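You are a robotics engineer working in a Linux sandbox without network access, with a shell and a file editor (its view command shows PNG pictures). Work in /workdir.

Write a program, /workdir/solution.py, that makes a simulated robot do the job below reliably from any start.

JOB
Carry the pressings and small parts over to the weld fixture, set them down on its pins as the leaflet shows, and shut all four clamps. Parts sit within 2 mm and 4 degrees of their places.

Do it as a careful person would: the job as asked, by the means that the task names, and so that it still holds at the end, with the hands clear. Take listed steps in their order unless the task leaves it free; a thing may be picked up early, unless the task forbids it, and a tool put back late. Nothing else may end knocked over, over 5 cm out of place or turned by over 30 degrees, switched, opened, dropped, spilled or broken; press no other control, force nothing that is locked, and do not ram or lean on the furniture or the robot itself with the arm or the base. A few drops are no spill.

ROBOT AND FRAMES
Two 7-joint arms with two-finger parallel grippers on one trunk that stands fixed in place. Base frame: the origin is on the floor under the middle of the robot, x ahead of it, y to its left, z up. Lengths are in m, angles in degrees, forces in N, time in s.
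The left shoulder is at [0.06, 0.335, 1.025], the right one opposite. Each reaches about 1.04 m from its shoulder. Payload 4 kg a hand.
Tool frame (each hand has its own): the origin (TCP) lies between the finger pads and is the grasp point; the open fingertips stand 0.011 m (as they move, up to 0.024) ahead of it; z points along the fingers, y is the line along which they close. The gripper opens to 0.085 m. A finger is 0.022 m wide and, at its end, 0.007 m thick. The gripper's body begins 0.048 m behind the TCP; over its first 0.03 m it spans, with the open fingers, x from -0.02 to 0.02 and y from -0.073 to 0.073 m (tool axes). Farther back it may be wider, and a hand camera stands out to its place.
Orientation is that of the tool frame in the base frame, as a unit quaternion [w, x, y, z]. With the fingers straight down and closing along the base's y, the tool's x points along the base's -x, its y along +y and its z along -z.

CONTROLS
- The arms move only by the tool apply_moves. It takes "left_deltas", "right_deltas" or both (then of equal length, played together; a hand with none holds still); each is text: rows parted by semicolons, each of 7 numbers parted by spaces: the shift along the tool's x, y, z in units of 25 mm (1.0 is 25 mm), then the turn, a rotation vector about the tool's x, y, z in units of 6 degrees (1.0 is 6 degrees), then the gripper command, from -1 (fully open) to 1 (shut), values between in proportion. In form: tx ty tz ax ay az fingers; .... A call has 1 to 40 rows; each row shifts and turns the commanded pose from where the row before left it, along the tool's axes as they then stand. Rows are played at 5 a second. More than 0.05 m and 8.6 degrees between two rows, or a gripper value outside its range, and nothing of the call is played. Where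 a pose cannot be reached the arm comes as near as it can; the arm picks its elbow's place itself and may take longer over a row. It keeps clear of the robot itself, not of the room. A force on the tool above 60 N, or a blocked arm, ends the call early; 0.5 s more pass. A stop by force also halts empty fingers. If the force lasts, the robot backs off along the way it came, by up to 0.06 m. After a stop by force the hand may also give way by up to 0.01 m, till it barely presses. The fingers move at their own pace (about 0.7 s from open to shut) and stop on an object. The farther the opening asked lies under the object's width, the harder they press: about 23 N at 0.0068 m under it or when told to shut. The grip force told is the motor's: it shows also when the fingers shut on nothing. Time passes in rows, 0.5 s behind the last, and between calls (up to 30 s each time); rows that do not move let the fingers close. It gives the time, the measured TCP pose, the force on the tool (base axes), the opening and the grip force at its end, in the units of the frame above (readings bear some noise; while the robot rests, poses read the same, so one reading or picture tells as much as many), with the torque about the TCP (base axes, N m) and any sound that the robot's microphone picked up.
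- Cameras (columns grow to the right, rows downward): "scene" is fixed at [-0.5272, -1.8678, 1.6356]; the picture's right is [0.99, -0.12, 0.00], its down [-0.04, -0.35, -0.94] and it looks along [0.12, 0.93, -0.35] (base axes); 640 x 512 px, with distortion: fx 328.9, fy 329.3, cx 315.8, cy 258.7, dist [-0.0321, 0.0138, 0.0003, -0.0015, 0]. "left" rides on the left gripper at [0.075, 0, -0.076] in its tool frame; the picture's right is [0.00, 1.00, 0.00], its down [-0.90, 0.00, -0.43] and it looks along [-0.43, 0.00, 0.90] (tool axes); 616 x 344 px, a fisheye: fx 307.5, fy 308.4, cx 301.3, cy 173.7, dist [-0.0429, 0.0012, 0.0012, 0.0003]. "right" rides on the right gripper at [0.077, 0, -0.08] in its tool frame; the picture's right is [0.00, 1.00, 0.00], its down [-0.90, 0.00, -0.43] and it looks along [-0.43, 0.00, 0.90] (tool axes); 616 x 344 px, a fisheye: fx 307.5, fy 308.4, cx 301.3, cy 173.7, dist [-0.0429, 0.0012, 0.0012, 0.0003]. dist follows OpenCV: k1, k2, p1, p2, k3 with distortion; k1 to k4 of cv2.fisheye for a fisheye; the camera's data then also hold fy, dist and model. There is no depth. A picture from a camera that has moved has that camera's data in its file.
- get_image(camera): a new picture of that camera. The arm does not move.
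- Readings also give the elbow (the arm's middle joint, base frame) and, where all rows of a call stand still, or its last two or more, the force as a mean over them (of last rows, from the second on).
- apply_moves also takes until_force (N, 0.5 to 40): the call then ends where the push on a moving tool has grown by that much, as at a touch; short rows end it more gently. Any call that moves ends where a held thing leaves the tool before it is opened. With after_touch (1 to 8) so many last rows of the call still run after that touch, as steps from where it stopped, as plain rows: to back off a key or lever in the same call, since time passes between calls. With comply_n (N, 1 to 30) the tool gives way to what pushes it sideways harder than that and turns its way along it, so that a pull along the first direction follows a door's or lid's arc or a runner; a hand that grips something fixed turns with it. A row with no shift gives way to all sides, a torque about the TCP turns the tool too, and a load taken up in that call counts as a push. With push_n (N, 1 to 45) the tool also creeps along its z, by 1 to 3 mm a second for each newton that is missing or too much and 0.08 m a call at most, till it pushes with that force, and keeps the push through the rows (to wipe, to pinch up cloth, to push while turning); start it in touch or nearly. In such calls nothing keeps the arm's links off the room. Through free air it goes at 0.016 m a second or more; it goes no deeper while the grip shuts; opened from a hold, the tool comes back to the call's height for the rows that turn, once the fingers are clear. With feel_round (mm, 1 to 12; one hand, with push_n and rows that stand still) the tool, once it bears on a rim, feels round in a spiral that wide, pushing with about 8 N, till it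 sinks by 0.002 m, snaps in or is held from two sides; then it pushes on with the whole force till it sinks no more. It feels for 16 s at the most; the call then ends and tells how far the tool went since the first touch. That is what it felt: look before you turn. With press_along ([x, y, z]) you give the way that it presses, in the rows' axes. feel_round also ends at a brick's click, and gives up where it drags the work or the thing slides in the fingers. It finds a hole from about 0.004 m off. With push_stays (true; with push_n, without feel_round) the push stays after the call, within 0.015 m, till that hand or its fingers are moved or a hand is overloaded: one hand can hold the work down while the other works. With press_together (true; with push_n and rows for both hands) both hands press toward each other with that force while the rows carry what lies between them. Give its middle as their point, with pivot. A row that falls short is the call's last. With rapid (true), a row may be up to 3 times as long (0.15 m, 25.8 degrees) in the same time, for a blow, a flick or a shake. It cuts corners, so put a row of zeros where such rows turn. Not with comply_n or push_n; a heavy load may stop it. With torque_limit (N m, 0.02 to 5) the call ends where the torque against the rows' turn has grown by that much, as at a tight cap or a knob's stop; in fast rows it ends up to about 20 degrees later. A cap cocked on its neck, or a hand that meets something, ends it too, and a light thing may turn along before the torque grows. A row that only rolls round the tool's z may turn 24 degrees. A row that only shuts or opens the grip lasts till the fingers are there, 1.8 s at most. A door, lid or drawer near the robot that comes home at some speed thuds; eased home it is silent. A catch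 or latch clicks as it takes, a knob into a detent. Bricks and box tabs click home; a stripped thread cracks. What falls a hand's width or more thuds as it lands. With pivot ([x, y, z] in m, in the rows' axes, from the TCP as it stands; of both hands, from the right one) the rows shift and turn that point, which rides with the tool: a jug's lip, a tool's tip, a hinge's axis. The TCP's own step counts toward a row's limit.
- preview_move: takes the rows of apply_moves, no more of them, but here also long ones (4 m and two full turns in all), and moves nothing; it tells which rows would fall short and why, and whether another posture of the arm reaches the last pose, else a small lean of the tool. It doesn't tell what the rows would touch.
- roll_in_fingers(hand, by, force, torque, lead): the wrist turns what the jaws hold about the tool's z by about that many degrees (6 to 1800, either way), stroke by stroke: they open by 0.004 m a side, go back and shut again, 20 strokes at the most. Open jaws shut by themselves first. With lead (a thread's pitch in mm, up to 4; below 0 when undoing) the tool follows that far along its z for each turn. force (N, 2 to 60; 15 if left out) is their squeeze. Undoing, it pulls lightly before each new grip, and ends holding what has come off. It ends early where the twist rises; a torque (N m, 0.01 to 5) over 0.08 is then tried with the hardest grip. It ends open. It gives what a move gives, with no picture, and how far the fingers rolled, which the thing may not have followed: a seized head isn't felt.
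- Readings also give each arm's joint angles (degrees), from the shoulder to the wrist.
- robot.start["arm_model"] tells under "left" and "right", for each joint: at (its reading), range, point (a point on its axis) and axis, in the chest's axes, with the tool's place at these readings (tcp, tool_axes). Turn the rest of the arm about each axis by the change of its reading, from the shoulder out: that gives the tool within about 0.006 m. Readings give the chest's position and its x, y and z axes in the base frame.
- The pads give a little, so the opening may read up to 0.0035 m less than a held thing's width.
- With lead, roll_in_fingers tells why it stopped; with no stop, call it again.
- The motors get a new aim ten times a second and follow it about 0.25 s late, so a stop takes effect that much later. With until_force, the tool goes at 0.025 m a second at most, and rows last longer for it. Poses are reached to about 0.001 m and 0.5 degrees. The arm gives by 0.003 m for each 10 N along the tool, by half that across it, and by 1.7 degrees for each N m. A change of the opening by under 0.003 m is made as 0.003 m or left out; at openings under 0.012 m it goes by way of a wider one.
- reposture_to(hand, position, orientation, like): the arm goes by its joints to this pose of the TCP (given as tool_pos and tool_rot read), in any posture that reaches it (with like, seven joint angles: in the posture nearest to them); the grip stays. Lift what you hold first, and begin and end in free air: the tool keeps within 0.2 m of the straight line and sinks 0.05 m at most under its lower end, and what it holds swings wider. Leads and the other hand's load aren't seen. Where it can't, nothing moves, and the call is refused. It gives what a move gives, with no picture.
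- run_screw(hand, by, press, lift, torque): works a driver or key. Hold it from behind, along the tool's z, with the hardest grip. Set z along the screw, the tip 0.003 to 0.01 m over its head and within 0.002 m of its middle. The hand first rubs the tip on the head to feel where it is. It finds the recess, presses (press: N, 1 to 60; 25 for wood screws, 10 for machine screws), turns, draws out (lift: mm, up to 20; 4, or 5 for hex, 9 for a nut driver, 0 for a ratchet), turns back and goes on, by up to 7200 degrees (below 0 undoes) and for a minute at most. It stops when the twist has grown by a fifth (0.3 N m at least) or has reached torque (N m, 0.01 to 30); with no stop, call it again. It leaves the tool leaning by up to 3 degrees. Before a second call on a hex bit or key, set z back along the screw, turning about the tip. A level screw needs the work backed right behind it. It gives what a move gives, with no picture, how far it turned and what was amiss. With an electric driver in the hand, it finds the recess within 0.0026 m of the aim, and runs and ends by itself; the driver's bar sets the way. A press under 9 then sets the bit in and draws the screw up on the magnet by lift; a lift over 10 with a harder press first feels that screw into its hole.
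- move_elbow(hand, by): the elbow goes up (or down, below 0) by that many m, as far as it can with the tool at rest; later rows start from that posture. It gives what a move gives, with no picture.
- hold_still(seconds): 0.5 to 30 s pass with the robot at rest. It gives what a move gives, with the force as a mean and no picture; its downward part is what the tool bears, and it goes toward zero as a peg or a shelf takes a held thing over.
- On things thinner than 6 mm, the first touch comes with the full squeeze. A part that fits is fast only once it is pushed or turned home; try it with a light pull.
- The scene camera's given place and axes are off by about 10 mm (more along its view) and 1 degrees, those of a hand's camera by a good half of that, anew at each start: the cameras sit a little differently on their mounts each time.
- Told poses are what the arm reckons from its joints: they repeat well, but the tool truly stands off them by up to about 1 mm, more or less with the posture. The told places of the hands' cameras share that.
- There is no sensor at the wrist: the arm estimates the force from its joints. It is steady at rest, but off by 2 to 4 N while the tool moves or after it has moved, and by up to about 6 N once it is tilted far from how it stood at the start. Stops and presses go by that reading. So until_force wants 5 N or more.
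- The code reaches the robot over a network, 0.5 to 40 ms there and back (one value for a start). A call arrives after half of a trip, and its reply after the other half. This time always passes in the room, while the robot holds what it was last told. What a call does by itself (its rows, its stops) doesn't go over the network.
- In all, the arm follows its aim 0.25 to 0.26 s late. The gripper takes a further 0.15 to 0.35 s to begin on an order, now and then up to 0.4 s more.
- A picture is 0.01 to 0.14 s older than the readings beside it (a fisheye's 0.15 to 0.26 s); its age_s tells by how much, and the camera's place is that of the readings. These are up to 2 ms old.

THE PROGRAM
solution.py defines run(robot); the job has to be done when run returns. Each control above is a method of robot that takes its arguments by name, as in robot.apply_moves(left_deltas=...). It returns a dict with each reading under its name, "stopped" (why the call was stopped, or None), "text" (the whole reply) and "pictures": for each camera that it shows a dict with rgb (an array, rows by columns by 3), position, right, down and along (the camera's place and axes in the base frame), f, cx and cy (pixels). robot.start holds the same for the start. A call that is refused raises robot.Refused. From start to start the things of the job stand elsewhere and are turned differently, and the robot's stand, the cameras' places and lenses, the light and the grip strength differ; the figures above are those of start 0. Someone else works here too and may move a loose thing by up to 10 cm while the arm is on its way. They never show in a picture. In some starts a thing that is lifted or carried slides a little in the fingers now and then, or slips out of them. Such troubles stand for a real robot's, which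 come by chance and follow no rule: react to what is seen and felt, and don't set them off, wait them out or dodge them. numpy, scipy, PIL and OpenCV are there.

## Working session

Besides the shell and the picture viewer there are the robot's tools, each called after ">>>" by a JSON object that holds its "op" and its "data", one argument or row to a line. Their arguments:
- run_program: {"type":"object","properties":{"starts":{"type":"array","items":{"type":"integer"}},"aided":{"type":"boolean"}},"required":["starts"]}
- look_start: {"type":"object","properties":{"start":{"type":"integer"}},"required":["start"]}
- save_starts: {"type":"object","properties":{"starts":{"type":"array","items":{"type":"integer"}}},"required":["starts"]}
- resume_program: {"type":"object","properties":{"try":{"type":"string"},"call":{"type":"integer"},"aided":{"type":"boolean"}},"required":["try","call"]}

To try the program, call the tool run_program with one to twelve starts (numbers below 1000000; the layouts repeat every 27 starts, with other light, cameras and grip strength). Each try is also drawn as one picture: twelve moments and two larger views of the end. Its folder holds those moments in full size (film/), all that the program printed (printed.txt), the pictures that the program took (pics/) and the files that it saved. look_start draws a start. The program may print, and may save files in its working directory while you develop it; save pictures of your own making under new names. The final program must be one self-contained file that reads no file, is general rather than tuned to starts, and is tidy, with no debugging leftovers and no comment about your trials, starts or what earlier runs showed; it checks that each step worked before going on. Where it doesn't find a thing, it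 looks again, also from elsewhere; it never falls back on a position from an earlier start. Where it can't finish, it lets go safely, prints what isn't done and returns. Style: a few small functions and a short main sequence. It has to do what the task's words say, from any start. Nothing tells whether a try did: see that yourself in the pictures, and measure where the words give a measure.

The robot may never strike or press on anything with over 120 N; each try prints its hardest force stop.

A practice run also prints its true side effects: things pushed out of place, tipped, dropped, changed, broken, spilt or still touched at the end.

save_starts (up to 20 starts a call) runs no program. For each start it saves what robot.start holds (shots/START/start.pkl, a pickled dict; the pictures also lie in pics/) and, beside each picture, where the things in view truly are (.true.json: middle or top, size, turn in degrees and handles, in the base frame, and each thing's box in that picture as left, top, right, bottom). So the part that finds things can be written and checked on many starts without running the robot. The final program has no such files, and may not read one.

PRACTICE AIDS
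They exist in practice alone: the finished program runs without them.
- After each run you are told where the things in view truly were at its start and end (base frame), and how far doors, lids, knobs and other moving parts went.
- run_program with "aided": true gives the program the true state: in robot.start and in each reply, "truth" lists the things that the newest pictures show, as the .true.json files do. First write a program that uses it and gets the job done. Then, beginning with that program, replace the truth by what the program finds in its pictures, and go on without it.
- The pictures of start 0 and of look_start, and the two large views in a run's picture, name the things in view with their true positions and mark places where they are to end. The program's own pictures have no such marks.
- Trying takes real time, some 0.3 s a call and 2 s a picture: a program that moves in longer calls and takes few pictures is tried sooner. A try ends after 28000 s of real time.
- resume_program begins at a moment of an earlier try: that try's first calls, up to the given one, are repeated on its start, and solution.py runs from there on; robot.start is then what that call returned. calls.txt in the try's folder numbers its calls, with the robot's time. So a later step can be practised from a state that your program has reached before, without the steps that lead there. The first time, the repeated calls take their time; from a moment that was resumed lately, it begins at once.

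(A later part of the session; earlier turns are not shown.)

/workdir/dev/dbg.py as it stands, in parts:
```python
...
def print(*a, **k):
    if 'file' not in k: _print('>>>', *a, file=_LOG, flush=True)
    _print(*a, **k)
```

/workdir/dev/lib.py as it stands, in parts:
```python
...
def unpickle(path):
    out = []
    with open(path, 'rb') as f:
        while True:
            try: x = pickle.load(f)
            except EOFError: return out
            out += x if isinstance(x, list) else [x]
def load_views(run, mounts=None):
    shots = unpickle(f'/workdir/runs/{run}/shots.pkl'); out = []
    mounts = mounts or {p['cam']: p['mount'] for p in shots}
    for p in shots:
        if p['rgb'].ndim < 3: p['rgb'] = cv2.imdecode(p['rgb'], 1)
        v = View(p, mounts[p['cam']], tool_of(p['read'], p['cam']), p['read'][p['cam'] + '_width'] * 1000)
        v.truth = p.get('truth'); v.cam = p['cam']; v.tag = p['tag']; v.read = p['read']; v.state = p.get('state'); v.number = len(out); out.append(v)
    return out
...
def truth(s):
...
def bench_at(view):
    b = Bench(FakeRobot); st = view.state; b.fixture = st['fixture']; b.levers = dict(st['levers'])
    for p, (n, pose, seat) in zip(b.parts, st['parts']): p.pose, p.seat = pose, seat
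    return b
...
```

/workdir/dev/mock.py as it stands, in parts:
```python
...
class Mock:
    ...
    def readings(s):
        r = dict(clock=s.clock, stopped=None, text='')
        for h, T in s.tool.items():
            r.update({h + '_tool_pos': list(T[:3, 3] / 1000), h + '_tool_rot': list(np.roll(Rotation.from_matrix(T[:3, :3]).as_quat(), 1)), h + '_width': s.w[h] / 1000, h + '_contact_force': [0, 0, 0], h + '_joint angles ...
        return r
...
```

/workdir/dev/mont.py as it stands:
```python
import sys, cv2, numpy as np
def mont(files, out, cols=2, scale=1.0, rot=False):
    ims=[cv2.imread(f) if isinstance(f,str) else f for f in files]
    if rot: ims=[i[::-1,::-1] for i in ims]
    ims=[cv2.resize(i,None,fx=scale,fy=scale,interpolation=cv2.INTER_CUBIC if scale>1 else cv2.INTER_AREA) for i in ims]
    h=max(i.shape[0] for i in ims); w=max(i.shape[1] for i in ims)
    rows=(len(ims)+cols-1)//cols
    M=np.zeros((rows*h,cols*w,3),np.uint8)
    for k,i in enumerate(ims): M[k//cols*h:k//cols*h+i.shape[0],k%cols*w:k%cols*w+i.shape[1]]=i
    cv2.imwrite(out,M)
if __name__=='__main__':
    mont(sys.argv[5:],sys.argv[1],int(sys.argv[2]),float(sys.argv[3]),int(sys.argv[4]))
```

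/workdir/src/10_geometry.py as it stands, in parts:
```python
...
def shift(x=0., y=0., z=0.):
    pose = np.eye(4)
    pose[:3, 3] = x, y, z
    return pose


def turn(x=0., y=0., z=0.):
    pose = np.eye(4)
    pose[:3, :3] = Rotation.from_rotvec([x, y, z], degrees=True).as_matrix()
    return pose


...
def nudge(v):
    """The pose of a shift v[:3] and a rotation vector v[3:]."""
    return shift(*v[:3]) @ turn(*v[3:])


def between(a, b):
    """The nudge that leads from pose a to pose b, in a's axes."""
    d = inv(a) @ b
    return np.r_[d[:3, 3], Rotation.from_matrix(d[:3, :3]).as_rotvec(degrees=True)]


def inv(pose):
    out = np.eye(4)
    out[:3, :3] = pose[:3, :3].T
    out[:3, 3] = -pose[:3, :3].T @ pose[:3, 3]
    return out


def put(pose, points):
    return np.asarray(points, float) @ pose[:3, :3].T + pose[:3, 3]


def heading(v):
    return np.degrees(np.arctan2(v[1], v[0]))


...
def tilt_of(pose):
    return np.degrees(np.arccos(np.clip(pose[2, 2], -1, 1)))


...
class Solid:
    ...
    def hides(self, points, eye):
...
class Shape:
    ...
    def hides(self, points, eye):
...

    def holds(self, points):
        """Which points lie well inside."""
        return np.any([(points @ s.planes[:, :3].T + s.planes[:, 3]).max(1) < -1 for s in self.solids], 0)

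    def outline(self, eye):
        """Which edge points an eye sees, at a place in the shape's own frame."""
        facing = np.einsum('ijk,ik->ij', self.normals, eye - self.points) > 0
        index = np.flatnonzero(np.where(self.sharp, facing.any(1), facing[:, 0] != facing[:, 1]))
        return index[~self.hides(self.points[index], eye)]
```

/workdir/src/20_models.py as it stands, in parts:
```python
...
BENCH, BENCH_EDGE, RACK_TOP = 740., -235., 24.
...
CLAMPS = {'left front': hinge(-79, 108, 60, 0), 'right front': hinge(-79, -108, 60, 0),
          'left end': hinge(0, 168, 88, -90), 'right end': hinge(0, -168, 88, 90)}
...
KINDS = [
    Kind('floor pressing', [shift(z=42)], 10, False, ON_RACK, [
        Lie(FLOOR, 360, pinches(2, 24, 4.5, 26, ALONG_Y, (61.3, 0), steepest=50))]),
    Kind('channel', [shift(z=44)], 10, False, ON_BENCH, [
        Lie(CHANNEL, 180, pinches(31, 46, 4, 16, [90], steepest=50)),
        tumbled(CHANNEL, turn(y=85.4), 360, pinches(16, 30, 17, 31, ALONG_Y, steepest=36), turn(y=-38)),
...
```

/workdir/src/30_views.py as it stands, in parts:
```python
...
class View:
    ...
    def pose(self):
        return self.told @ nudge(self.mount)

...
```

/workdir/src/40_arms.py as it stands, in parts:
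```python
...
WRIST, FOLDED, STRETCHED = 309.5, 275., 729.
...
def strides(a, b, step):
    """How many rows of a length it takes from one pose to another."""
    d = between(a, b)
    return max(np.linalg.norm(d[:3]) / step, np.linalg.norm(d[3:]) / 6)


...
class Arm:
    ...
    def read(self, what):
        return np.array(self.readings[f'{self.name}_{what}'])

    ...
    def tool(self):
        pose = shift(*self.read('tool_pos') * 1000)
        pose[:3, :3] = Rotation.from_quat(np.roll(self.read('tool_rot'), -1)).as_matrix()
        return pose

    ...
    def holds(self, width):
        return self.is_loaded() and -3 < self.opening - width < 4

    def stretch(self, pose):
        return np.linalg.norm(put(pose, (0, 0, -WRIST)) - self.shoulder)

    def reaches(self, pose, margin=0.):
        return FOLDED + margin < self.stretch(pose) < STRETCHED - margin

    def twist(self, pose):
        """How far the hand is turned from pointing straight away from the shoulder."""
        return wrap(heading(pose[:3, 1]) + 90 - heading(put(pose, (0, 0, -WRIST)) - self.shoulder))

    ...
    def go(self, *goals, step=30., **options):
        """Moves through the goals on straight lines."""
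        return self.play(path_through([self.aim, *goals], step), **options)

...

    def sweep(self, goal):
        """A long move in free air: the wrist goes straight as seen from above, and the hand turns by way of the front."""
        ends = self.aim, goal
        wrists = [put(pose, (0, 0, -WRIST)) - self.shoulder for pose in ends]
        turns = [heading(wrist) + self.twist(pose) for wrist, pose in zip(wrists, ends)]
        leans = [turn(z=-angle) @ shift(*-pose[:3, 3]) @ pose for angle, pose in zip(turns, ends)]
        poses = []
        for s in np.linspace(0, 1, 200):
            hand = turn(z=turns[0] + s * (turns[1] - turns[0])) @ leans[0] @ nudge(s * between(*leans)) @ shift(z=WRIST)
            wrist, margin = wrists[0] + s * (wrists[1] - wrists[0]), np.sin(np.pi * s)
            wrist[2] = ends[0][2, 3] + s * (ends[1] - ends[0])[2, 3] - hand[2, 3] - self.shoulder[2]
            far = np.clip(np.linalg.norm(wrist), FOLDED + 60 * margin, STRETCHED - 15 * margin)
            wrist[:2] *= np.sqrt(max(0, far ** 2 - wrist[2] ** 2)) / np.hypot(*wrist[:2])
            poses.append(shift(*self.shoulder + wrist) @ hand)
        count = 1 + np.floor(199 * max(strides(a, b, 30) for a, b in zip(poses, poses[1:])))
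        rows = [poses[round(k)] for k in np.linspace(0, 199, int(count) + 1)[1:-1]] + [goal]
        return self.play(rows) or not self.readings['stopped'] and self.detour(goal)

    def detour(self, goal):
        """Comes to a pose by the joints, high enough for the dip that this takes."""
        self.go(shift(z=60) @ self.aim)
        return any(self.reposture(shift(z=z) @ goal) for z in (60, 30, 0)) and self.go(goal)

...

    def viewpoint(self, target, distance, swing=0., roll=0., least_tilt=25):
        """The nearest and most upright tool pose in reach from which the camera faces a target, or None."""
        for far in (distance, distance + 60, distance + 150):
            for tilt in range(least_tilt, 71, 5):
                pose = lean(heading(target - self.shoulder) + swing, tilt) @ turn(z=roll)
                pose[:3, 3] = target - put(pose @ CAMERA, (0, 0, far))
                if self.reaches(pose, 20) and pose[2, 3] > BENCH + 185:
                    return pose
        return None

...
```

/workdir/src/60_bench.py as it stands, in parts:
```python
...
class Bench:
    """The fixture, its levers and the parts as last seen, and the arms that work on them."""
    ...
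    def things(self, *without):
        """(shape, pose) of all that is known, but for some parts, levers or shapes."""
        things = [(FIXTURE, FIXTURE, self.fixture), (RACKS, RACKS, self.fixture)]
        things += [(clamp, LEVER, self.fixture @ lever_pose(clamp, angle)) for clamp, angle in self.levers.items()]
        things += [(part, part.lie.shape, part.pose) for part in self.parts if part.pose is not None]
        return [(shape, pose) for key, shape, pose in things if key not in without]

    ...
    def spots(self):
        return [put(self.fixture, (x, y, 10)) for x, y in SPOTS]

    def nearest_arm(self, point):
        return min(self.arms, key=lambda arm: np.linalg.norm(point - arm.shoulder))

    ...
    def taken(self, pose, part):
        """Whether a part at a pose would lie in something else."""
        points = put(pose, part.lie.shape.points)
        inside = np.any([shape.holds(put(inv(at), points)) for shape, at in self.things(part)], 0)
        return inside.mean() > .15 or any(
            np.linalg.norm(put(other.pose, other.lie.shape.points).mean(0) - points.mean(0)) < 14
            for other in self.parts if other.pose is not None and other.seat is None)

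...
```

```bash
cd /workdir && cat dev/lib.py dev/mock.py dev/exp_drop.py; ls runs dev
```

```text
"""loads the src pieces into one namespace, for offline work"""
import glob, pickle, json, sys, os
sys.path.insert(0,'/workdir/dev')
from mont import mont
for f in sorted(glob.glob('/workdir/src/*.py')): exec(compile(open(f).read(), f, 'exec'))
def tool_of(read, h):
    T = shift(*np.array(read[h + '_tool_pos']) * 1000); q = read[h + '_tool_rot']
    T[:3, :3] = Rotation.from_quat([*q[1:], q[0]]).as_matrix(); return T
def unpickle(path):
    out = []
    with open(path, 'rb') as f:
        while True:
            try: x = pickle.load(f)
            except EOFError: return out
            out += x if isinstance(x, list) else [x]
def load_views(run, mounts=None):
    shots = unpickle(f'/workdir/runs/{run}/shots.pkl'); out = []
    mounts = mounts or {p['cam']: p['mount'] for p in shots}
    for p in shots:
        if p['rgb'].ndim < 3: p['rgb'] = cv2.imdecode(p['rgb'], 1)
        v = View(p, mounts[p['cam']], tool_of(p['read'], p['cam']), p['read'][p['cam'] + '_width'] * 1000)
        v.truth = p.get('truth'); v.cam = p['cam']; v.tag = p['tag']; v.read = p['read']; v.state = p.get('state'); v.number = len(out); out.append(v)
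    return out
def draw(view, items, sc=2, crop=None, covers=(), size=None):
    im = cv2.resize(np.ascontiguousarray(view.rgb[..., ::-1]), None, fx=sc, fy=sc, interpolation=cv2.INTER_CUBIC)
    for k, (shape, pose) in enumerate(items):
        i = shape.outline(put(inv(pose), view.pose[:3, 3])); P = put(pose, shape.points[i])
        if len(P): P = P[view.shows(P, covers)]
        for u in (view.project(P) + .5) * sc - .5:
            cv2.circle(im, tuple((u * 16).astype(int)), 14, [(0, 255, 0), (255, 0, 255), (255, 255, 0)][k % 3], -1, cv2.LINE_AA, 4)
    if crop is not None:
        u, v = ((view.project(np.array(crop[0], float)) + .5) * sc).astype(int); s = int(crop[1] * sc)
        u = np.clip(u, 0, im.shape[1]); v = np.clip(v, 0, im.shape[0])
        im = np.pad(im, ((s, s), (s, s), (0, 0)))[v:v + 2 * s, u:u + 2 * s]
    return im

def truth(s):
    th = {}
    for f in glob.glob(f'/workdir/shots/{s % 27}/pics/*.true.json'):
        for t in json.load(open(f))['things']: th[(t['name'], tuple(t['centre']))] = t
    L = {t['name']: np.array(t['pivot']) * 1000 for t in th.values() if 'lever' in t['name']}
    a, b = L['left front clamp lever'], L['right front clamp lever']
    yaw = round((heading(a - b) - 90) / 45) * 45
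    F = shift(*((a + b) / 2)[:2], 740) @ turn(z=yaw) @ shift(x=79)
    parts = []
    for t in th.values():
        k = {'black cross member': 'cross member', 'black floor pressing': 'floor pressing', 'coppered weld nut': 'weld nut', 'gold crush tube': 'crush tube', 'silver reinforcement channel': 'channel', 'silver seat bracket': 'seat bracket'}.get(t['name'])
        if k: parts.append((k, shift(*np.array(t['centre']) * 1000) @ turn(z=t['yaw'] + 90) @ shift(x=-6.1 * (k == 'floor pressing'), z=-t['size'][2] * 500)))
    return F, parts
def start_views(s):
    d = pickle.load(open(f'/workdir/shots/{s}/start.pkl', 'rb'))
    return [View(d['pictures'][h], np.zeros(6), tool_of(d, h), 85.) for h in ('left', 'right')]
import time
np.set_printoptions(precision=2, suppress=True, linewidth=200)
def calibrated(run, s):
    mounts={'left':np.zeros(6),'right':np.zeros(6)}
    V=load_views(run,mounts); FT,parts=truth(s); Fs=[]
    for h in ('left','right'):
        W=[v for v in V if v.cam==h and v.tag=='cal']
        if not W: continue
        F0=Ground(W,warm_patches,FT,(40,40),2,270).search(paint_template,np.arange(-5,5.1,1),1,40)[0][1]
        T,q=fit(FIXTURE,F0,W,[8,8,0,0,0,2],reaches=(14,12,10,8,6,5,4,3,2,2),mount_slack=[6,6,10,.7,.7,.7]); Fs.append(T)
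    return V,Fs[0],parts
def ortho(V,F,half=(350,650),cell=1.,z=0,x0=50):
    g=np.stack(np.meshgrid(np.arange(half[0],-half[0],-cell)+x0,np.arange(half[1],-half[1],-cell),indexing='ij'),-1)
    P=put(F,np.dstack([g,np.full(g.shape[:2],z)])); best=np.zeros(g.shape[:2]); im=np.zeros(g.shape[:2]+(3,),np.uint8)
    for v in V:
        px=v.project(P); s=v.pose[:3,3]-P; w=(s[...,2]/(s**2).sum(2))*v.sample(px,v.clear); m=w>best; best[m]=w[m]; im[m]=v.sample(px,v.rgb)[m][:,::-1]
    for x in range(-300,401,100): cv2.putText(im,f'-{x}-',(int(half[1]/cell),int((half[0]+x0-x)/cell)+4),0,.4,(0,0,255))
    for y in range(-600,601,100): cv2.putText(im,f'|{y}',(int((half[1]-y)/cell),int((half[0]+x0-150)/cell)),0,.4,(255,0,0))
    return im

class FakeRobot:
    start = pickle.load(open('/workdir/shots/0/start.pkl', 'rb'))
def bench_at(view):
    b = Bench(FakeRobot); st = view.state; b.fixture = st['fixture']; b.levers = dict(st['levers'])
    for p, (n, pose, seat) in zip(b.parts, st['parts']): p.pose, p.seat = pose, seat
    return b
def show(run, numbers, out='/tmp/m.png', cols=3, sc=1):
    V = load_views(run); fits = unpickle(f'/workdir/runs/{run}/fits.pkl'); ims = []
    for n in numbers:
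        last = {}
        for f in fits:
            if f[2][0] == n and (f[0] not in last or not f[5] < last[f[0]][5]): last[f[0]] = f
        im = draw(V[n], [(globals()[f[0]], f[4]) for f in last.values() if f[0] != 'FIXTURE' or len(last) == 1], sc)
        cv2.putText(im, f'{n} {V[n].tag} ' + ' '.join('%s %.2f' % (f[0], f[5]) for f in last.values()), (4, 14), 0, .45, (0, 255, 255)); ims.append(im)
    mont(ims, out, cols)
"""A crude kinematic stand-in for the robot, with a ray-cast picture: for testing the program's logic offline.
usage: mock.py start [fault ...]"""
import sys, os, pickle, glob, json
os.makedirs(f'/workdir/runs/mock{sys.argv[1]}', exist_ok=True); os.chdir(f'/workdir/runs/mock{sys.argv[1]}')
exec(open('/workdir/dev/lib.py').read()); exec(open('/workdir/dev/dbg.py').read()); exec(open('/workdir/dev/' + os.environ['EXP']).read() if 'EXP' in os.environ else '')
S = int(sys.argv[1]); FAULTS = [f.split(':') for f in sys.argv[2:]]
start = pickle.load(open(f'/workdir/shots/{S}/start.pkl', 'rb')); F, TP = truth(S); K = {k.name: k for k in KINDS}
PIC = start['pictures']['left']; rng = np.random.default_rng(S)
u = np.stack(np.meshgrid(np.arange(616), np.arange(344)), -1); fl = (u - (PIC['cx'], PIC['cy'])) / (PIC['f'], PIC['fy']); be = an = np.linalg.norm(fl, axis=-1, keepdims=True) + 1e-9
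for _ in range(6): an = be / np.polyval(np.r_[PIC['dist'][::-1], 1], an ** 2)
RAYS = np.concatenate([np.sin(an) * fl / be, np.cos(an)], -1).astype(np.float32)
COL = {'floor pressing': (60, 60, 62), 'cross member': (75, 75, 80), 'channel': (225, 225, 230), 'seat bracket': (225, 225, 230), 'crush tube': (200, 165, 70), 'weld nut': (200, 110, 60)}
class Refused(Exception): pass
class Mock:
    Refused = Refused
    def __init__(s):
        s.tool = {h: tool_of(start, h) for h in ('left', 'right')}; s.w = {'left': 85., 'right': 85.}; s.clock = 0
        s.parts = [[K[k], P.copy(), None] for k, P in TP]; s.lev = dict.fromkeys(CLAMPS, 95.); s.holdlev = None; s.count = {}
        s.mount = {h: rng.normal(size=6) * [4, 4, 8, .4, .4, .4] for h in s.w}; s.start = s.readings()
    def readings(s):
        r = dict(clock=s.clock, stopped=None, text='')
        for h, T in s.tool.items():
            r.update({h + '_tool_pos': list(T[:3, 3] / 1000), h + '_tool_rot': list(np.roll(Rotation.from_matrix(T[:3, :3]).as_quat(), 1)), h + '_width': s.w[h] / 1000, h + '_contact_force': [0, 0, 0], h + '_joint angles': [0] * 7, h + '_elbow': [0, 0, 1.3]})
        return r
    def settle(s, p):
        kind, P = p[0], p[1]; L = inv(F) @ P
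        for seat in kind.seats:
            if np.linalg.norm((L - seat)[:2, 3]) < 4 and L[2, 2] > .9: p[1] = F @ seat @ turn(z=heading(L[:3, 0])); return
        pts = kind.lies[0].shape.corners; hull = ConvexHull(pts); com = {'weld nut': (0, 0, 5.7), 'seat bracket': (0, 0, 15.5), 'channel': (0, 0, 4.8)}.get(kind.name, pts.mean(0)); up = P[2, :3].copy(); d = pts - com
        for it in range(4000):
            low = d[(d @ up).argmin()]; g = low - up * (low @ up); up += g / 20 * (.004 if it < 3500 else .0005); up /= np.linalg.norm(up)
        up = -hull.equations[(hull.equations[:, :3] @ up).argmin(), :3]
        w = P[:3, :3] @ up; ax = np.cross(w, (0, 0, 1)); c = put(P, kind.lies[0].shape.corners.mean(0))
        P = shift(*c) @ turn(*np.degrees(ax * np.arcsin(min(1, np.linalg.norm(ax))) / (np.linalg.norm(ax) + 1e-9))) @ shift(*-c) @ P
        l = put(inv(F), c); z = 24 if kind.rests is ON_RACK and 320 < abs(l[1]) < 450 and abs(l[0]) < 90 else 0
        if -101 < l[0] < 91 and abs(l[1]) < 189: z = 44 if -50 < l[0] < 60 and abs(l[1]) < 140 and any(q[0].name == 'floor pressing' and q is not p and np.linalg.norm((q[1] - F)[:2, 3]) < 5 for q in s.parts) else 16
        p[1] = shift(z=BENCH + z - put(P, kind.lies[0].shape.corners)[:, 2].min()) @ P
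    def faults(s, h):
        for f in list(FAULTS):
            for p in s.parts:
                if f[1] not in p[0].name or f not in FAULTS: continue
                l = put(inv(F), p[1][:3, 3]); v = np.array([float(x) for x in f[2].split(',')] + [0] * 6)[:6]
                if f[0] == 'move' and p[2] is None and l[2] < 35 and np.linalg.norm(s.tool[h][:3, 3] - p[1][:3, 3]) < float(f[3]) and s.w[h] < 80:
                    p[1] = shift(*F[:3, :3] @ v[:3]) @ p[1] @ turn(*v[3:]); s.settle(p); FAULTS.remove(f); _say('FAULT', f)
                if f[0] in ('drop', 'slide') and p[2] is not None and (l[2] > 90 if f[3] == 'lift' else np.hypot(l[0], l[1]) < float(f[3])):
                    c = p[0].lies[0].shape.corners.mean(0); p[1] = shift(*F[:3, :3] @ v[:3]) @ p[1] @ shift(*c) @ turn(*v[3:]) @ shift(*-c); FAULTS.remove(f); _say('FAULT', f)
                    if f[0] == 'drop': p[2] = None; s.settle(p)
                    else: p[2] = (h, inv(s.tool[h]) @ p[1], p[2][2])
    def step(s, h, T, asked):
        s.tool[h] = T; s.clock += .2; held = [p for p in s.parts if p[2] and p[2][0] == h]
        for p in held:
            p[1] = T @ p[2][1]
            if asked > p[2][2] + 1: p[2] = None; s.settle(p)
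        tip = put(T, (0, 0, 12))
        if s.holdlev and asked < 17: l = put(inv(F @ CLAMPS[s.holdlev]), tip); s.lev[s.holdlev] = np.clip(np.degrees(np.arctan2(-l[0], l[2])), 0, 95); s.w[h] = 17; return
        s.holdlev = None
        if not any(p[2] and p[2][0] == h for p in s.parts) and asked < s.w[h] - .5:
            for p in s.parts:
                q = put(inv(T) @ p[1], p[0].lies[0].shape.skin); q = q[(abs(q[:, 0]) < 11) & (q[:, 2] < 23) & (q[:, 2] > -15) & (abs(q[:, 1]) < s.w[h] / 2)]
                if len(q) and np.ptp(q[:, 1]) > asked: p[2] = (h, shift(y=-(q[:, 1].max() + q[:, 1].min()) / 2) @ inv(T) @ p[1], np.ptp(q[:, 1]))
            for c, a in s.lev.items():
                if asked < 17 and np.linalg.norm(put(F @ lever_pose(c, a), (0, 0, 70)) - tip) < 12: s.holdlev = c
        s.w[h] = max([asked] + [p[2][2] for p in s.parts if p[2] and p[2][0] == h]); s.faults(h)
    def apply_moves(s, left_deltas=None, right_deltas=None, **o):
        h = 'left' if left_deltas else 'right'; rows = np.array([r.split() for r in (left_deltas or right_deltas).split(';')], float); assert len(rows) <= 40
        for r in rows:
            assert np.linalg.norm(r[:3]) <= 2 and np.linalg.norm(r[3:6]) * 6 <= 8.6 and abs(r[6]) <= 1, r
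            T = s.tool[h] @ nudge(r[:6] * (25, 25, 25, 6, 6, 6))
            if not 255 < Arm(None, h, start).stretch(T) < 735: _say('MOCK out of reach'); break
            s.step(h, T, (1 - r[6]) * 42.5)
        return s.readings()
    def reposture_to(s, hand, position, orientation, like=None):
        s.step(hand, tool_of({hand + '_tool_pos': position, hand + '_tool_rot': orientation}, hand), s.w[hand]); s.clock += 3; return s.readings()
    def hold_still(s, seconds): s.clock += seconds; return s.readings()
    def get_image(s, camera):
        told = s.tool[camera] @ CAMERA @ turn(z=90); cam = told @ nudge(s.mount[camera]); eye = cam[:3, 3]
        R = RAYS @ cam[:3, :3].T.astype(np.float32); D = np.where(R[..., 2] < -.01, (BENCH - eye[2]) / np.minimum(R[..., 2], -.01), 1e4); im = np.full((344, 616, 3), 150.)
        v = View.__new__(View); v.focal, v.centre, v.dist = np.array([PIC['f'], PIC['fy']]), np.array([PIC['cx'], PIC['cy']]), np.array(PIC['dist'])
        items = [(x, F, (205, 200, 210) if k == 0 else (170, 80, 40) if 1 <= (k - 1) % 14 + 1 <= 3 and k < 29 else (110, 110, 105), None) for k, x in enumerate(FIXTURE.solids)] + [(x, F, (90, 110, 110), None) for x in RACKS.solids]
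        items += [(x, F @ lever_pose(c, a), (200, 35, 30) if k == 0 else (190, 190, 190), None) for c, a in s.lev.items() for k, x in enumerate(LEVER.solids)]
        items += [(x, p[1], COL[p[0].name], p[0]) for p in s.parts for x in p[0].lies[0].shape.solids]
        half, tip = s.w[camera] / 2, fingertip(s.w[camera]); items += [(box(11, (g * half, g * (half + 7)), (tip - 38, tip)), s.tool[camera], (30, 30, 30), None) for g in SIDES]
        for x, P, col, kind in items:
            loc = put(inv(cam) @ P, np.vstack([x.points] + [x.edges[:, 0] * t + x.edges[:, 1] * (1 - t) for t in (.25, .5, .75)])); px = v.pixels(loc)
            a, b = np.clip(px.min(0) - 4, 0, (616, 344)).astype(int), np.clip(px.max(0) + 5, 0, (616, 344)).astype(int)
            if (b <= a).any() or (loc[:, 2] < -30).all(): continue
            w = slice(a[1], b[1]), slice(a[0], b[0]); r = R[w] @ P[:3, :3]; e = put(inv(P), eye); den = r @ x.planes[:, :3].T; t = -(x.planes[:, :3] @ e + x.planes[:, 3]) / np.where(abs(den) < 1e-9, 1e-9, den)
            ent = np.where(den < 0, t, -1e9); k = ent.argmax(-1); t0 = ent.max(-1); hit = (t0 < np.where(den >= 0, t, 1e9).min(-1)) & (t0 > 0) & (t0 < D[w])
            n = x.planes[:, :3] @ P[:3, :3].T; c = (.6 + .4 * n @ (.3, .2, .93))[k][..., None] * np.array(col)
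            if kind:
                q = e + r * t0[..., None]
                for y, rad in {'floor pressing': [(70, 4.7), (-70, 4.7), (0, 8.7)], 'channel': [(70, 4.9), (-70, 4.9)], 'cross member': [(70, 4.8), (-70, 4.8), (25, 7.8), (-25, 7.8)]}.get(kind.name, [(0, 5.2)]): c[np.hypot(q[..., 0], q[..., 1] - y) < rad] = 15
            D[w][hit] = t0[hit]; im[w][hit] = c[hit]
        rgb = np.clip(cv2.GaussianBlur(im, (0, 0), .7) + rng.normal(size=im.shape) * 1.5, 0, 255).astype(np.uint8)
        return {'pictures': {camera: dict(PIC, rgb=rgb, position=list(told[:3, 3] / 1000), right=list(told[:3, 0]), down=list(told[:3, 1]), along=list(told[:3, 2]))}}
m = Mock(); run(m)
bad = [(p[0].name, _loc(p[1])) for p in m.parts if not any(np.linalg.norm((inv(F) @ p[1] - x)[:3, 3]) < 2 and abs(wrap(heading((inv(F) @ p[1])[:3, 0]), p[0].lies[0].period)) < max(4, 8 * (p[0].lies[0].period == 15)) for x in p[0].seats)]
print('MOCK', S, 'clock %.0f' % m.clock, 'bad', bad, 'levers', np.round(list(m.lev.values())), 'unused faults', FAULTS)


# ---- experiment: drop each small part once, then let the program recover
_pick = pick_up; _rng = []
def pick_up(part, plan):
    ok = _pick(part, plan); arm = plan.arm
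    if not _rng: _rng.append(np.random.default_rng(int(abs(plan.start[1, 3]) * 1000)))
    rng = _rng[0]
    if not ok or len(part.kind.lies) < 2 or hasattr(part, 'dropped'): return ok
    part.dropped = True; name = part.kind.name
    low = name == 'crush tube' or rng.random() < .3
    for _ in range(6):
        angle = rng.choice([-1, 1]) * rng.uniform(25, 45); side = rng.uniform(-20, 20)
        if name == 'channel': angle, side = angle / 4, rng.choice([-25, 25])
        goal = shift(z=-115 if low and name != 'channel' else -30) @ arm.aim @ turn(y=angle) @ turn(x=side)
        if arm.reaches(goal, 10) and _B[0].room(part).gap(hand_balls(85), [goal]) > 5: arm.go(goal); break
    arm.grip(85.); arm.go(plan.lift[3]); _say('DROP', name, 'from', _loc(plan.start), 'low' if low else 'high')
    return False
_assemble = assemble
def assemble(bench, kind):
    try: _assemble(bench, kind)
    except Unfinished as e: print('GAVE UP', e)
dev:
ba.py
base.py
brief.sh
cam.py
dbg.py
drops.py
e1.py
e2.py
e3.py
e4.py
e5.py
e6.py
exp_aim.py
exp_drop.py
he0.npy
holds.py
inhand.py
lib.py
mk.sh
mock.py
mont.py
ortho.py
shapefit.py
story.py
t1.py
t10.py
t11.py
t2.py
t3.py
t4.py
t5.py
t6.py
t7.py
t8.py
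t9.py
top.py

runs:
002_start1
004_start0
005_start0
006_start0
007_start0
008_start0
008_start11
008_start3
008_start7
009_start11
010_start2
010_start7
011_start2
011_start7
012_start0
013_start10
013_start11
013_start16
013_start18
013_start24
013_start6
014_start0
014_start10
014_start11
014_start16
014_start18
014_start2
014_start24
014_start3
014_start6
014_start7
015_start1
015_start12
015_start13
015_start14
015_start15
015_start17
015_start19
015_start20
015_start4
015_start5
015_start8
015_start9
016_start10
016_start16
016_start21
016_start22
016_start23
016_start25
016_start26
016_start3
mock10
mock17
mock18
mock2
mock3
```

```bash
cd /workdir && for s in 16 22 21 3; do echo == $s; grep -n "FAIL REACH" runs/016_start$s/trace.txt | grep -E "sweep|detour" | cut -c1-260 | head -8; tail -5 runs/016_start$s/trace.txt | cut -c1-260; done
```

```text
== 16
[185.7  384]   move sweep<look_at 24   err [ 0.6  0.1  0.2  0.4  0.2 -0.1] F [-1.7 -1.4  1.4] w 84.8 at [-222. -219.  197.] q [  40   27   34  136   34   61 -150] 
[185.7  390] look #24 right look_at<inspect TRUE [-176.8 -365.9    7.4] yaw -142.0 tilt 0
>>> Stopped (row 27 steps farther than a row can; nothing moved). Not done: channel, crush tube, crush tube, cross member, seat bracket, seat bracket, weld nut, weld nut, left front clamp, right front clamp, left end clamp, right end clamp.
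[344.3  552]   move sweep<park 14   err [-0.   0.   0.1  0.1  0.1  0. ] F [-0.5 -0.3  0.8] w 84.8 at [-134. -214.  319.] q [ 20 -24  41 121  26  61 -30] 
[345.4  553]   reposture right park<use True [ 12 -22  37 120  22  59 -25]
== 22
127:[246.9  428]   move sweep<look_at 288  FAIL REACH err [  -9.1 -288.1  -14.   -37.7   -0.1   26.2] F [ 1.3 -2.1  0.8] w 85.3 at [-452.  -22.  198.] q [ 134   34   52  131    3   75 -145] 
128:[247.8  429]   move detour<sweep 2  FAIL REACH err [-21.   -0.5  13.8   0.1  -0.1  -0. ] F [ 0.7 -2.  -0.1] w 85.3 at [-452.  -21.  233.] q [ 137   28   55  128    6   82 -147] 
[516.7  993]   move sweep<look_at 29   err [ 0.4 -0.   0.9  0.1  0.  -0.2] F [-0.9 -2.5  0. ] w 85.0 at [-287.   24.  197.] q [ 103   36   62  137   22   54 -131] 
[516.7  998] look #64 right look_at<inspect TRUE [ 2.7 68.6 58.8] yaw 87.0 tilt 180; [-172.1  223.4    8.8] yaw 82.0 tilt 90
>>> Stopped (row 35 steps farther than a row can; nothing moved). Not done: crush tube, cross member, seat bracket, seat bracket, weld nut, weld nut, left front clamp, right front clamp, left end clamp, right end clamp.
[781.6 1249]   move sweep<park 32   err [-0.8  0.6 -1.8  0.2  0.2 -0.3] F [ 0.3 -0.7  0.4] w 85.0 at [-135. -114.  321.] q [ 67 -52  42 121  51  94 -70] 
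[784.7 1254]   reposture right park<use True [ 12 -22  37 120  22  59 -24]
== 21
472:[554.5 1148]   move sweep<look_at 15  FAIL REACH err [10.4 -5.9 14.   5.  -0.7 -4.8] F [ 1.6 -1.2  0.6] w 85.3 at [-166.   52.  218.] q [ -34   94 -124  108  -93  -80  176] 
871:[1378.2 2349]   move sweep<lower 23  FAIL REACH err [-37.1  30.3  -6.4   8.3   0.1 -45.6] F [ 0.5 -1.4 -1. ] w 49.7 at [-30. 111. 199.] q [ -15   77 -107   61  -92 -101  175] 
872:[1378.9 2350]   move detour<sweep 2  FAIL REACH err [-9.3 -0.  49.2  0.   0.   0. ] F [-1.  -1.2 -1. ] w 49.7 at [-31. 111. 209.] q [ -14   78 -110   60  -90 -104  176] 
899:[1410.7 2415]   move sweep<park 27  FAIL REACH err [ 12.6 227.6  43.8 -12.9  -2.6  39.8] F [ 1.  -1.7  0.2] w 64.5 at [-262.  309.  283.] q [ -61    6  -55  110 -175  -50 -175] 
[2041.2 3378] look #235 right shut<run TRUE [  1.4 -70.8  82.6] yaw -31.0 tilt 0; [ 1.2 70.2 82.6] yaw 89.0 tilt 0
[2041.2 3378]     fit FIXTURE fixture_in<see_lever q 0.89 moved [ 1.3 -1.2 -0.3  0.1  0.   0.1] [ 1.3 -1.2 -0.3] yaw 0.1 tilt 0.1 
[2041.2 3378]   lever right end True 0.0
[2048.7 3385]   move sweep<park 29   err [ 0.2  1.1 -0.2  0.4 -0.  -0.1] F [-0.9  0.   0.4] w 85.3 at [-434. -621.  320.] q [-24 -16  16 120   5  55  -4] 
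[2051.0 3388]   reposture right park<use True [ 11 -22  37 121  22  59 -25]
== 3
172:[275.6  538]   move sweep<close_in 22  FAIL REACH err [ 11.9  53.4 -11.4  -5.2   7.3  -7.2] F [-1.  -1.5 -0.4] w 84.6 at [-133.  200.  200.] q [  22   60   65   59  130 -118 -175] 
173:[276.4  539]   move detour<sweep 2  FAIL REACH err [24.7  1.5 44.6  0.6  0.3 -0.2] F [-1.  -0.2  0.7] w 84.6 at [-134.  198.  209.] q [  22   59   66   59  130 -118 -175] 
786:[1624.5 2843]   move sweep<close_in 23  FAIL REACH err [  8.3  59.4 -10.4  -5.6   8.7  -6.8] F [ 0.7 -0.7  0.2] w 85.0 at [-165. -538.  203.] q [ -86   58   53   58  140 -118 -175] 
787:[1625.2 2844]   move detour<sweep 2  FAIL REACH err [29.1  1.8 42.5  0.4  0.6 -0.3] F [ 1.5 -1.5  0. ] w 85.0 at [-167. -536.  212.] q [ -85   57   53   59  140 -118 -175] 
[2586.1 4503] look #261 right shut<run TRUE [-135.   583.9   10.7] yaw 169.0 tilt 109; [-160.7  103.1    6.7] yaw -126.0 tilt 0
[2586.1 4503]     fit FIXTURE fixture_in<see_lever q 0.80 moved [ 2.3  0.7 -0.2  0.1  0.   0.1] [ 2.3  0.7 -0.2] yaw 0.1 tilt 0.1 
[2586.1 4503]   lever right end True 0.0
[2591.3 4511]   move sweep<park 17   err [-0.   0.4  0.6 -0.   0.6  0.1] F [-0.4  1.3 -1.8] w 85.0 at [-133. -165.  319.] q [ 32 -30  44 121  34  66 -41] 
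[2593.0 4513]   reposture right park<use True [ 11 -22  36 121  22  59 -25]
```

```bash
cd /workdir && cat > /tmp/t_sweep.py <<'E'
exec(open('/workdir/dev/lib.py').read())
for run,n,target in (('016_start16',24,None),('016_start22',64,None)):
    V=load_views(run); v=V[n]; b=bench_at(v); arm=b.all_arms[1]
    fits=unpickle(f'/workdir/runs/{run}/fits.pkl'); last=[f for f in fits if f[1]=='match'][-4:]
    print(run, b.fixture[:3,3], [(f[0],put(inv(b.fixture),f[4][:3,3]).round(),round(f[5],2)) for f in last])
    print('tool',v.tool[:3,3],'wrist',put(v.tool,(0,0,-WRIST))-arm.shoulder)
    for f in last[-2:]:
        for sw in (-45,0,45):
            p=arm.viewpoint(f[4][:3,3],290,swing=sw,least_tilt=45)
            print(f[0],sw,None if p is None else ((put(p,(0,0,-WRIST))-arm.shoulder).round(),round(180-tilt_of(p)),round(arm.twist(p))))
E
python3 /tmp/t_sweep.py; grep -n "match\|look #" runs/016_start16/trace.txt | tail -12 | cut -c1-200;  grep -n "match\|look #" runs/016_start22/trace.txt | tail -8 | cut -c1-200
```

```text
016_start16 [ 526.06 -484.08  740.56] [('NUT', array([-137., -103.,   -1.]), np.float64(0.62)), ('CHANNEL', array([-179., -365.,   -1.]), np.float64(0.7)), ('CHANNEL1', array([-176., -365.,   -1.]), np.float64(0.42)), ('CHANNEL2', array([-181., -364.,   -1.]), np.float64(0.51))]
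tool [ 214.5 -481.7  938. ] wrist [275.34  76.49  90.12]
CHANNEL1 -45 (array([277.,  75.,  90.]), 55, -134)
CHANNEL1 0 None
CHANNEL1 45 (array([-273.,  -89.,   90.]), 55, 134)
CHANNEL2 -45 (array([276.,  78.,  90.]), 55, -135)
CHANNEL2 0 None
CHANNEL2 45 (array([-275.,  -82.,   90.]), 55, 135)
016_start22 [ 454.99 -552.99  740.19] [('TUBE', array([ 19., 258.,  -0.]), np.float64(0.7)), ('TUBE', array([ 18., 257.,  -0.]), np.float64(0.7)), ('TUBE', array([-158.,  -54.,   -0.]), np.float64(0.52)), ('TUBE1', array([-179.,  228.,   -0.]), np.float64(0.5))]
tool [ 267.5 -334.2  937.3] wrist [144.97 246.53  89.78]
TUBE -45 (array([145., 247.,  90.]), 55, -135)
TUBE 0 None
TUBE 45 (array([-149., -245.,   90.]), 55, 135)
TUBE1 -45 (array([156., 265., 155.]), 45, -95)
TUBE1 0 None
TUBE1 45 (array([ 232., -202.,  155.]), 45, 95)
57:[103.1  223] look #16 right lower<carry TRUE [  6.3  -2.1 176.4] yaw -134.0 tilt 6
62:[105.4  231] look #17 right lower<carry TRUE [  4.9  -0.7 124.4] yaw -135.0 tilt 3
67:[107.4  238] look #18 right lower<carry TRUE [  5.6   0.  126.4] yaw -135.0 tilt 3
74:[114.7  257] look #19 right let_go<carry TRUE [ 7.   0.  54.4] yaw -135.0 tilt 0
79:[123.6  275] look #20 right close_in<fetch TRUE [-169.8 -361.7    7.4] yaw -141.0 tilt 0
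82:[126.3  282] look #21 right close_in<fetch TRUE [-169.8 -361.7    7.4] yaw -141.0 tilt 0
104:[161.3  344] look #22 right look_at<seek TRUE [-176.8 -365.9    7.4] yaw -142.0 tilt 0
106:[166.4  355] look #23 right look_at<seek TRUE [-176.8 -365.9    7.4] yaw -142.0 tilt 0
107:[166.4  357]   match search<seek CHANNEL 0.70 [-179.4 -364.8   -0.6] yaw 173.3 tilt 0.0
108:[166.4  362]   match search<seek CHANNEL1 0.42 [-175.5 -364.6   -0.6] yaw -6.6 tilt 0.0
109:[166.4  363]   match search<seek CHANNEL2 0.51 [-181.  -364.    -0.6] yaw 173.2 tilt 0.0
113:[185.7  390] look #24 right look_at<inspect TRUE [-176.8 -365.9    7.4] yaw -142.0 tilt 0
313:[475.4  921] look #59 right let_go<carry TRUE [ 2.7 68.6 58.8] yaw 87.0 tilt 180; [-164.1  251.    12.8] yaw 135.0 tilt 0
318:[480.8  932] look #60 right close_in<fetch TRUE [ 2.7 68.6 58.8] yaw 87.0 tilt 180; [-164.1  251.    12.8] yaw 135.0 tilt 0
321:[483.5  938] look #61 right close_in<fetch TRUE [ 2.7 68.6 58.8] yaw 87.0 tilt 180; [-164.1  251.    12.8] yaw 135.0 tilt 0
336:[502.9  975] look #62 right look_at<seek TRUE [ 2.7 68.6 58.8] yaw 87.0 tilt 180; [-172.1  223.4    8.8] yaw 82.0 tilt 90
338:[507.3  983] look #63 right look_at<seek TRUE [ 2.7 68.6 58.8] yaw 87.0 tilt 180; [-172.1  223.4    8.8] yaw 82.0 tilt 90
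339:[507.3  984]   match search<seek TUBE 0.52 [-157.9  -54.    -0.2] yaw 0.5 tilt 0.0
340:[507.3  984]   match search<seek TUBE1 0.50 [-178.6  227.6   -0.2] yaw 126.8 tilt 0.0
342:[516.7  998] look #64 right look_at<inspect TRUE [ 2.7 68.6 58.8] yaw 87.0 tilt 180; [-172.1  223.4    8.8] yaw 82.0 tilt 90
```

```bash
cd /workdir && python3 - <<'E'
import re
p='src/40_arms.py'; s=open(p).read()
old=s[s.index("    def sweep(self, goal):"):s.index("    def detour(self, goal):")]
new='''    def sweep(self, goal):
        """A long move in free air: the wrist cuts the corner, but it and the hand turn by way of the front."""
        ends, poses = (self.aim, goal), []
        wrists = [self.wrist(pose) for pose in ends]
        angles = np.array([(heading(wrist), heading(wrist) + self.twist(pose)) for wrist, pose in zip(wrists, ends)])
        leans = [turn(z=-angle) @ shift(*-pose[:3, 3]) @ pose for angle, pose in zip(angles[:, 1], ends)]
        for s in np.linspace(0, 1, 200):
            (bearing, angle), margin = angles[0] + s * (angles[1] - angles[0]), np.sin(np.pi * s)
            hand = turn(z=angle) @ leans[0] @ nudge(s * between(*leans)) @ shift(z=WRIST)
            height = ends[0][2, 3] + s * (ends[1] - ends[0])[2, 3] - hand[2, 3] - self.shoulder[2]
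            far = np.hypot(np.hypot(*(wrists[0] + s * (wrists[1] - wrists[0]))[:2]), height)
            far = np.clip(far, FOLDED + 60 * margin, STRETCHED - 15 * margin)
            poses.append(shift(*self.shoulder + put(turn(z=bearing), (np.sqrt(max(0, far ** 2 - height ** 2)), 0, height))) @ hand)
        count = 1 + np.floor(199 * max(strides(a, b, 30) for a, b in zip(poses, poses[1:])))
        rows = [poses[round(k)] for k in np.linspace(0, 199, min(int(count), 199) + 1)[1:-1]]
        return self.go(*rows, goal, step=35) or not self.readings['stopped'] and self.detour(goal)

'''
s=s.replace(old,new)
s=s.replace('''    def stretch(self, pose):
        return np.linalg.norm(put(pose, (0, 0, -WRIST)) - self.shoulder)
''','''    def wrist(self, pose):
        """Where the wrist is for a tool pose, from the shoulder."""
        return put(pose, (0, 0, -WRIST)) - self.shoulder

    def stretch(self, pose):
        return np.linalg.norm(self.wrist(pose))
''')
s=s.replace("heading(put(pose, (0, 0, -WRIST)) - self.shoulder))","heading(self.wrist(pose)))")
s=s.replace('''    def viewpoint(self, target, distance, swing=0., roll=0., least_tilt=25):
        """The nearest and most upright tool pose in reach from which the camera faces a target, or None."""
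        for far in (distance, distance + 60, distance + 150):
            for tilt in range(least_tilt, 71, 5):
''','''    def viewpoint(self, target, distance, swing=0., roll=0., best_tilt=25):
        """The nearest tool pose in reach from which the camera faces a target, or None."""
        for far in (distance, distance + 60, distance + 150):
            for tilt in chain(range(best_tilt, 71, 5), range(best_tilt - 5, 10, -5)):
''')
s=s.replace("if self.reaches(pose, 20) and pose[2, 3] > BENCH + 185:","if self.reaches(pose, 20) and abs(self.twist(pose)) < 100 and pose[2, 3] > BENCH + 185:")
open(p,'w').write(s)
for p in ('src/60_bench.py','src/70_job.py'):
    s=open(p).read().replace('least_tilt','best_tilt')
    if '60' in p:
        s=s.replace('''        """Whether a part at a pose would lie in something else."""
        points = put(pose, part.lie.shape.points)
        inside = np.any([shape.holds(put(inv(at), points)) for shape, at in self.things(part)], 0)
        return inside.mean() > .15 or any(''','''        """Whether a part at a pose would lie in or under something else."""
        points, above = put(pose, part.lie.shape.points), put(shift(z=5000), pose[:3, 3])
        under = [shape.hides(put(inv(at), points), put(inv(at), above)) for shape, at in self.things(part, *CLAMPS)]
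        return np.any(under, 0).mean() > .2 or any(''')
    open(p,'w').write(s)
p='src/10_geometry.py'; s=open(p).read()
s=s.replace(s[s.index("    def holds(self, points):"):s.index("    def outline(self, eye):")],'')
open(p,'w').write(s)
E
cat > /tmp/t_taken.py <<'E'
exec(open('/workdir/dev/lib.py').read())
K={k.name:k for k in KINDS}
worst={}
for s in range(27):
    F,TP=truth(s); b=Bench(FakeRobot); b.fixture=F; left=list(TP)
    for p in b.parts:
        i=[j for j,t in enumerate(left) if t[0]==p.kind.name]
        if i: p.pose=left.pop(i[0])[1]
    for p in b.parts:
        if p.pose is None: continue
        for dz in (0,-2):
            pts=put(shift(z=dz)@p.pose,p.lie.shape.points); above=put(shift(z=5000),p.pose[:3,3])
            u=np.any([sh.hides(put(inv(at),pts),put(inv(at),above)) for sh,at in b.things(p,*CLAMPS)],0).mean()
            worst[p.kind.name,dz]=max(worst.get((p.kind.name,dz),0),round(u,2))
    # viewpoints
    arms=[a for a in b.arms if any(b.nearest_arm(x) is a for x in b.spots())]; b.arms=arms; miss=[]; tw=[]
    for a in arms:
        for sw in (0,-40,40,-20,20,-55,55):
            v=a.viewpoint(put(F,(0,0,40)),280,swing=sw,roll=.9*sw,best_tilt=35)
            if v is None: miss.append((a.name,'cal',sw))
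    for k,x in enumerate(b.spots()):
        a=b.nearest_arm(x)
        for sw in (0,45,-45):
          for t in (25+abs(sw)//4,45):
            v=a.viewpoint(x,290,swing=sw,best_tilt=t)
            if v is None: miss.append((k,sw,t))
            else: tw.append(heading(a.wrist(v)))
    print(s,miss,round(min(tw)),round(max(tw)))
print(worst)
E
python3 /tmp/t_taken.py; python3 /tmp/t_sweep.py 2>&1 | tail -3
```

```text
0 [] -44 50
1 [] -53 41
2 [] -40 53
3 [] -124 38
4 [] -40 53
5 [] -40 53
6 [] -44 50
7 [] -44 50
8 [] -49 45
9 [] -40 53
10 [] -44 50
11 [] -40 53
12 [] -40 53
13 [] -40 53
14 [] -40 53
15 [] -40 53
16 [] -122 38
17 [] -38 96
18 [('left', 'cal', -55), ('left', 'cal', 55)] -48 47
19 [] -40 53
20 [] -40 53
21 [] -49 45
22 [] -125 37
23 [('left', 'cal', -55), ('left', 'cal', 55)] -48 47
24 [] -44 50
25 [] -40 53
26 [] -49 45
{('floor pressing', 0): np.float64(0.03), ('floor pressing', -2): np.float64(0.03), ('channel', 0): np.float64(0.15), ('channel', -2): np.float64(0.15), ('crush tube', 0): 0, ('crush tube', -2): 0, ('cross member', 0): 0, ('cross member', -2): np.float64(0.03), ('seat bracket', 0): np.float64(0.01), ('seat bracket', -2): np.float64(0.01), ('weld nut', 0): 0, ('weld nut', -2): 0}
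  File "/tmp/t_sweep.py", line 9, in <module>
    p=arm.viewpoint(f[4][:3,3],290,swing=sw,least_tilt=45)
TypeError: Arm.viewpoint() got an unexpected keyword argument 'least_tilt'. Did you mean 'best_tilt'?
```

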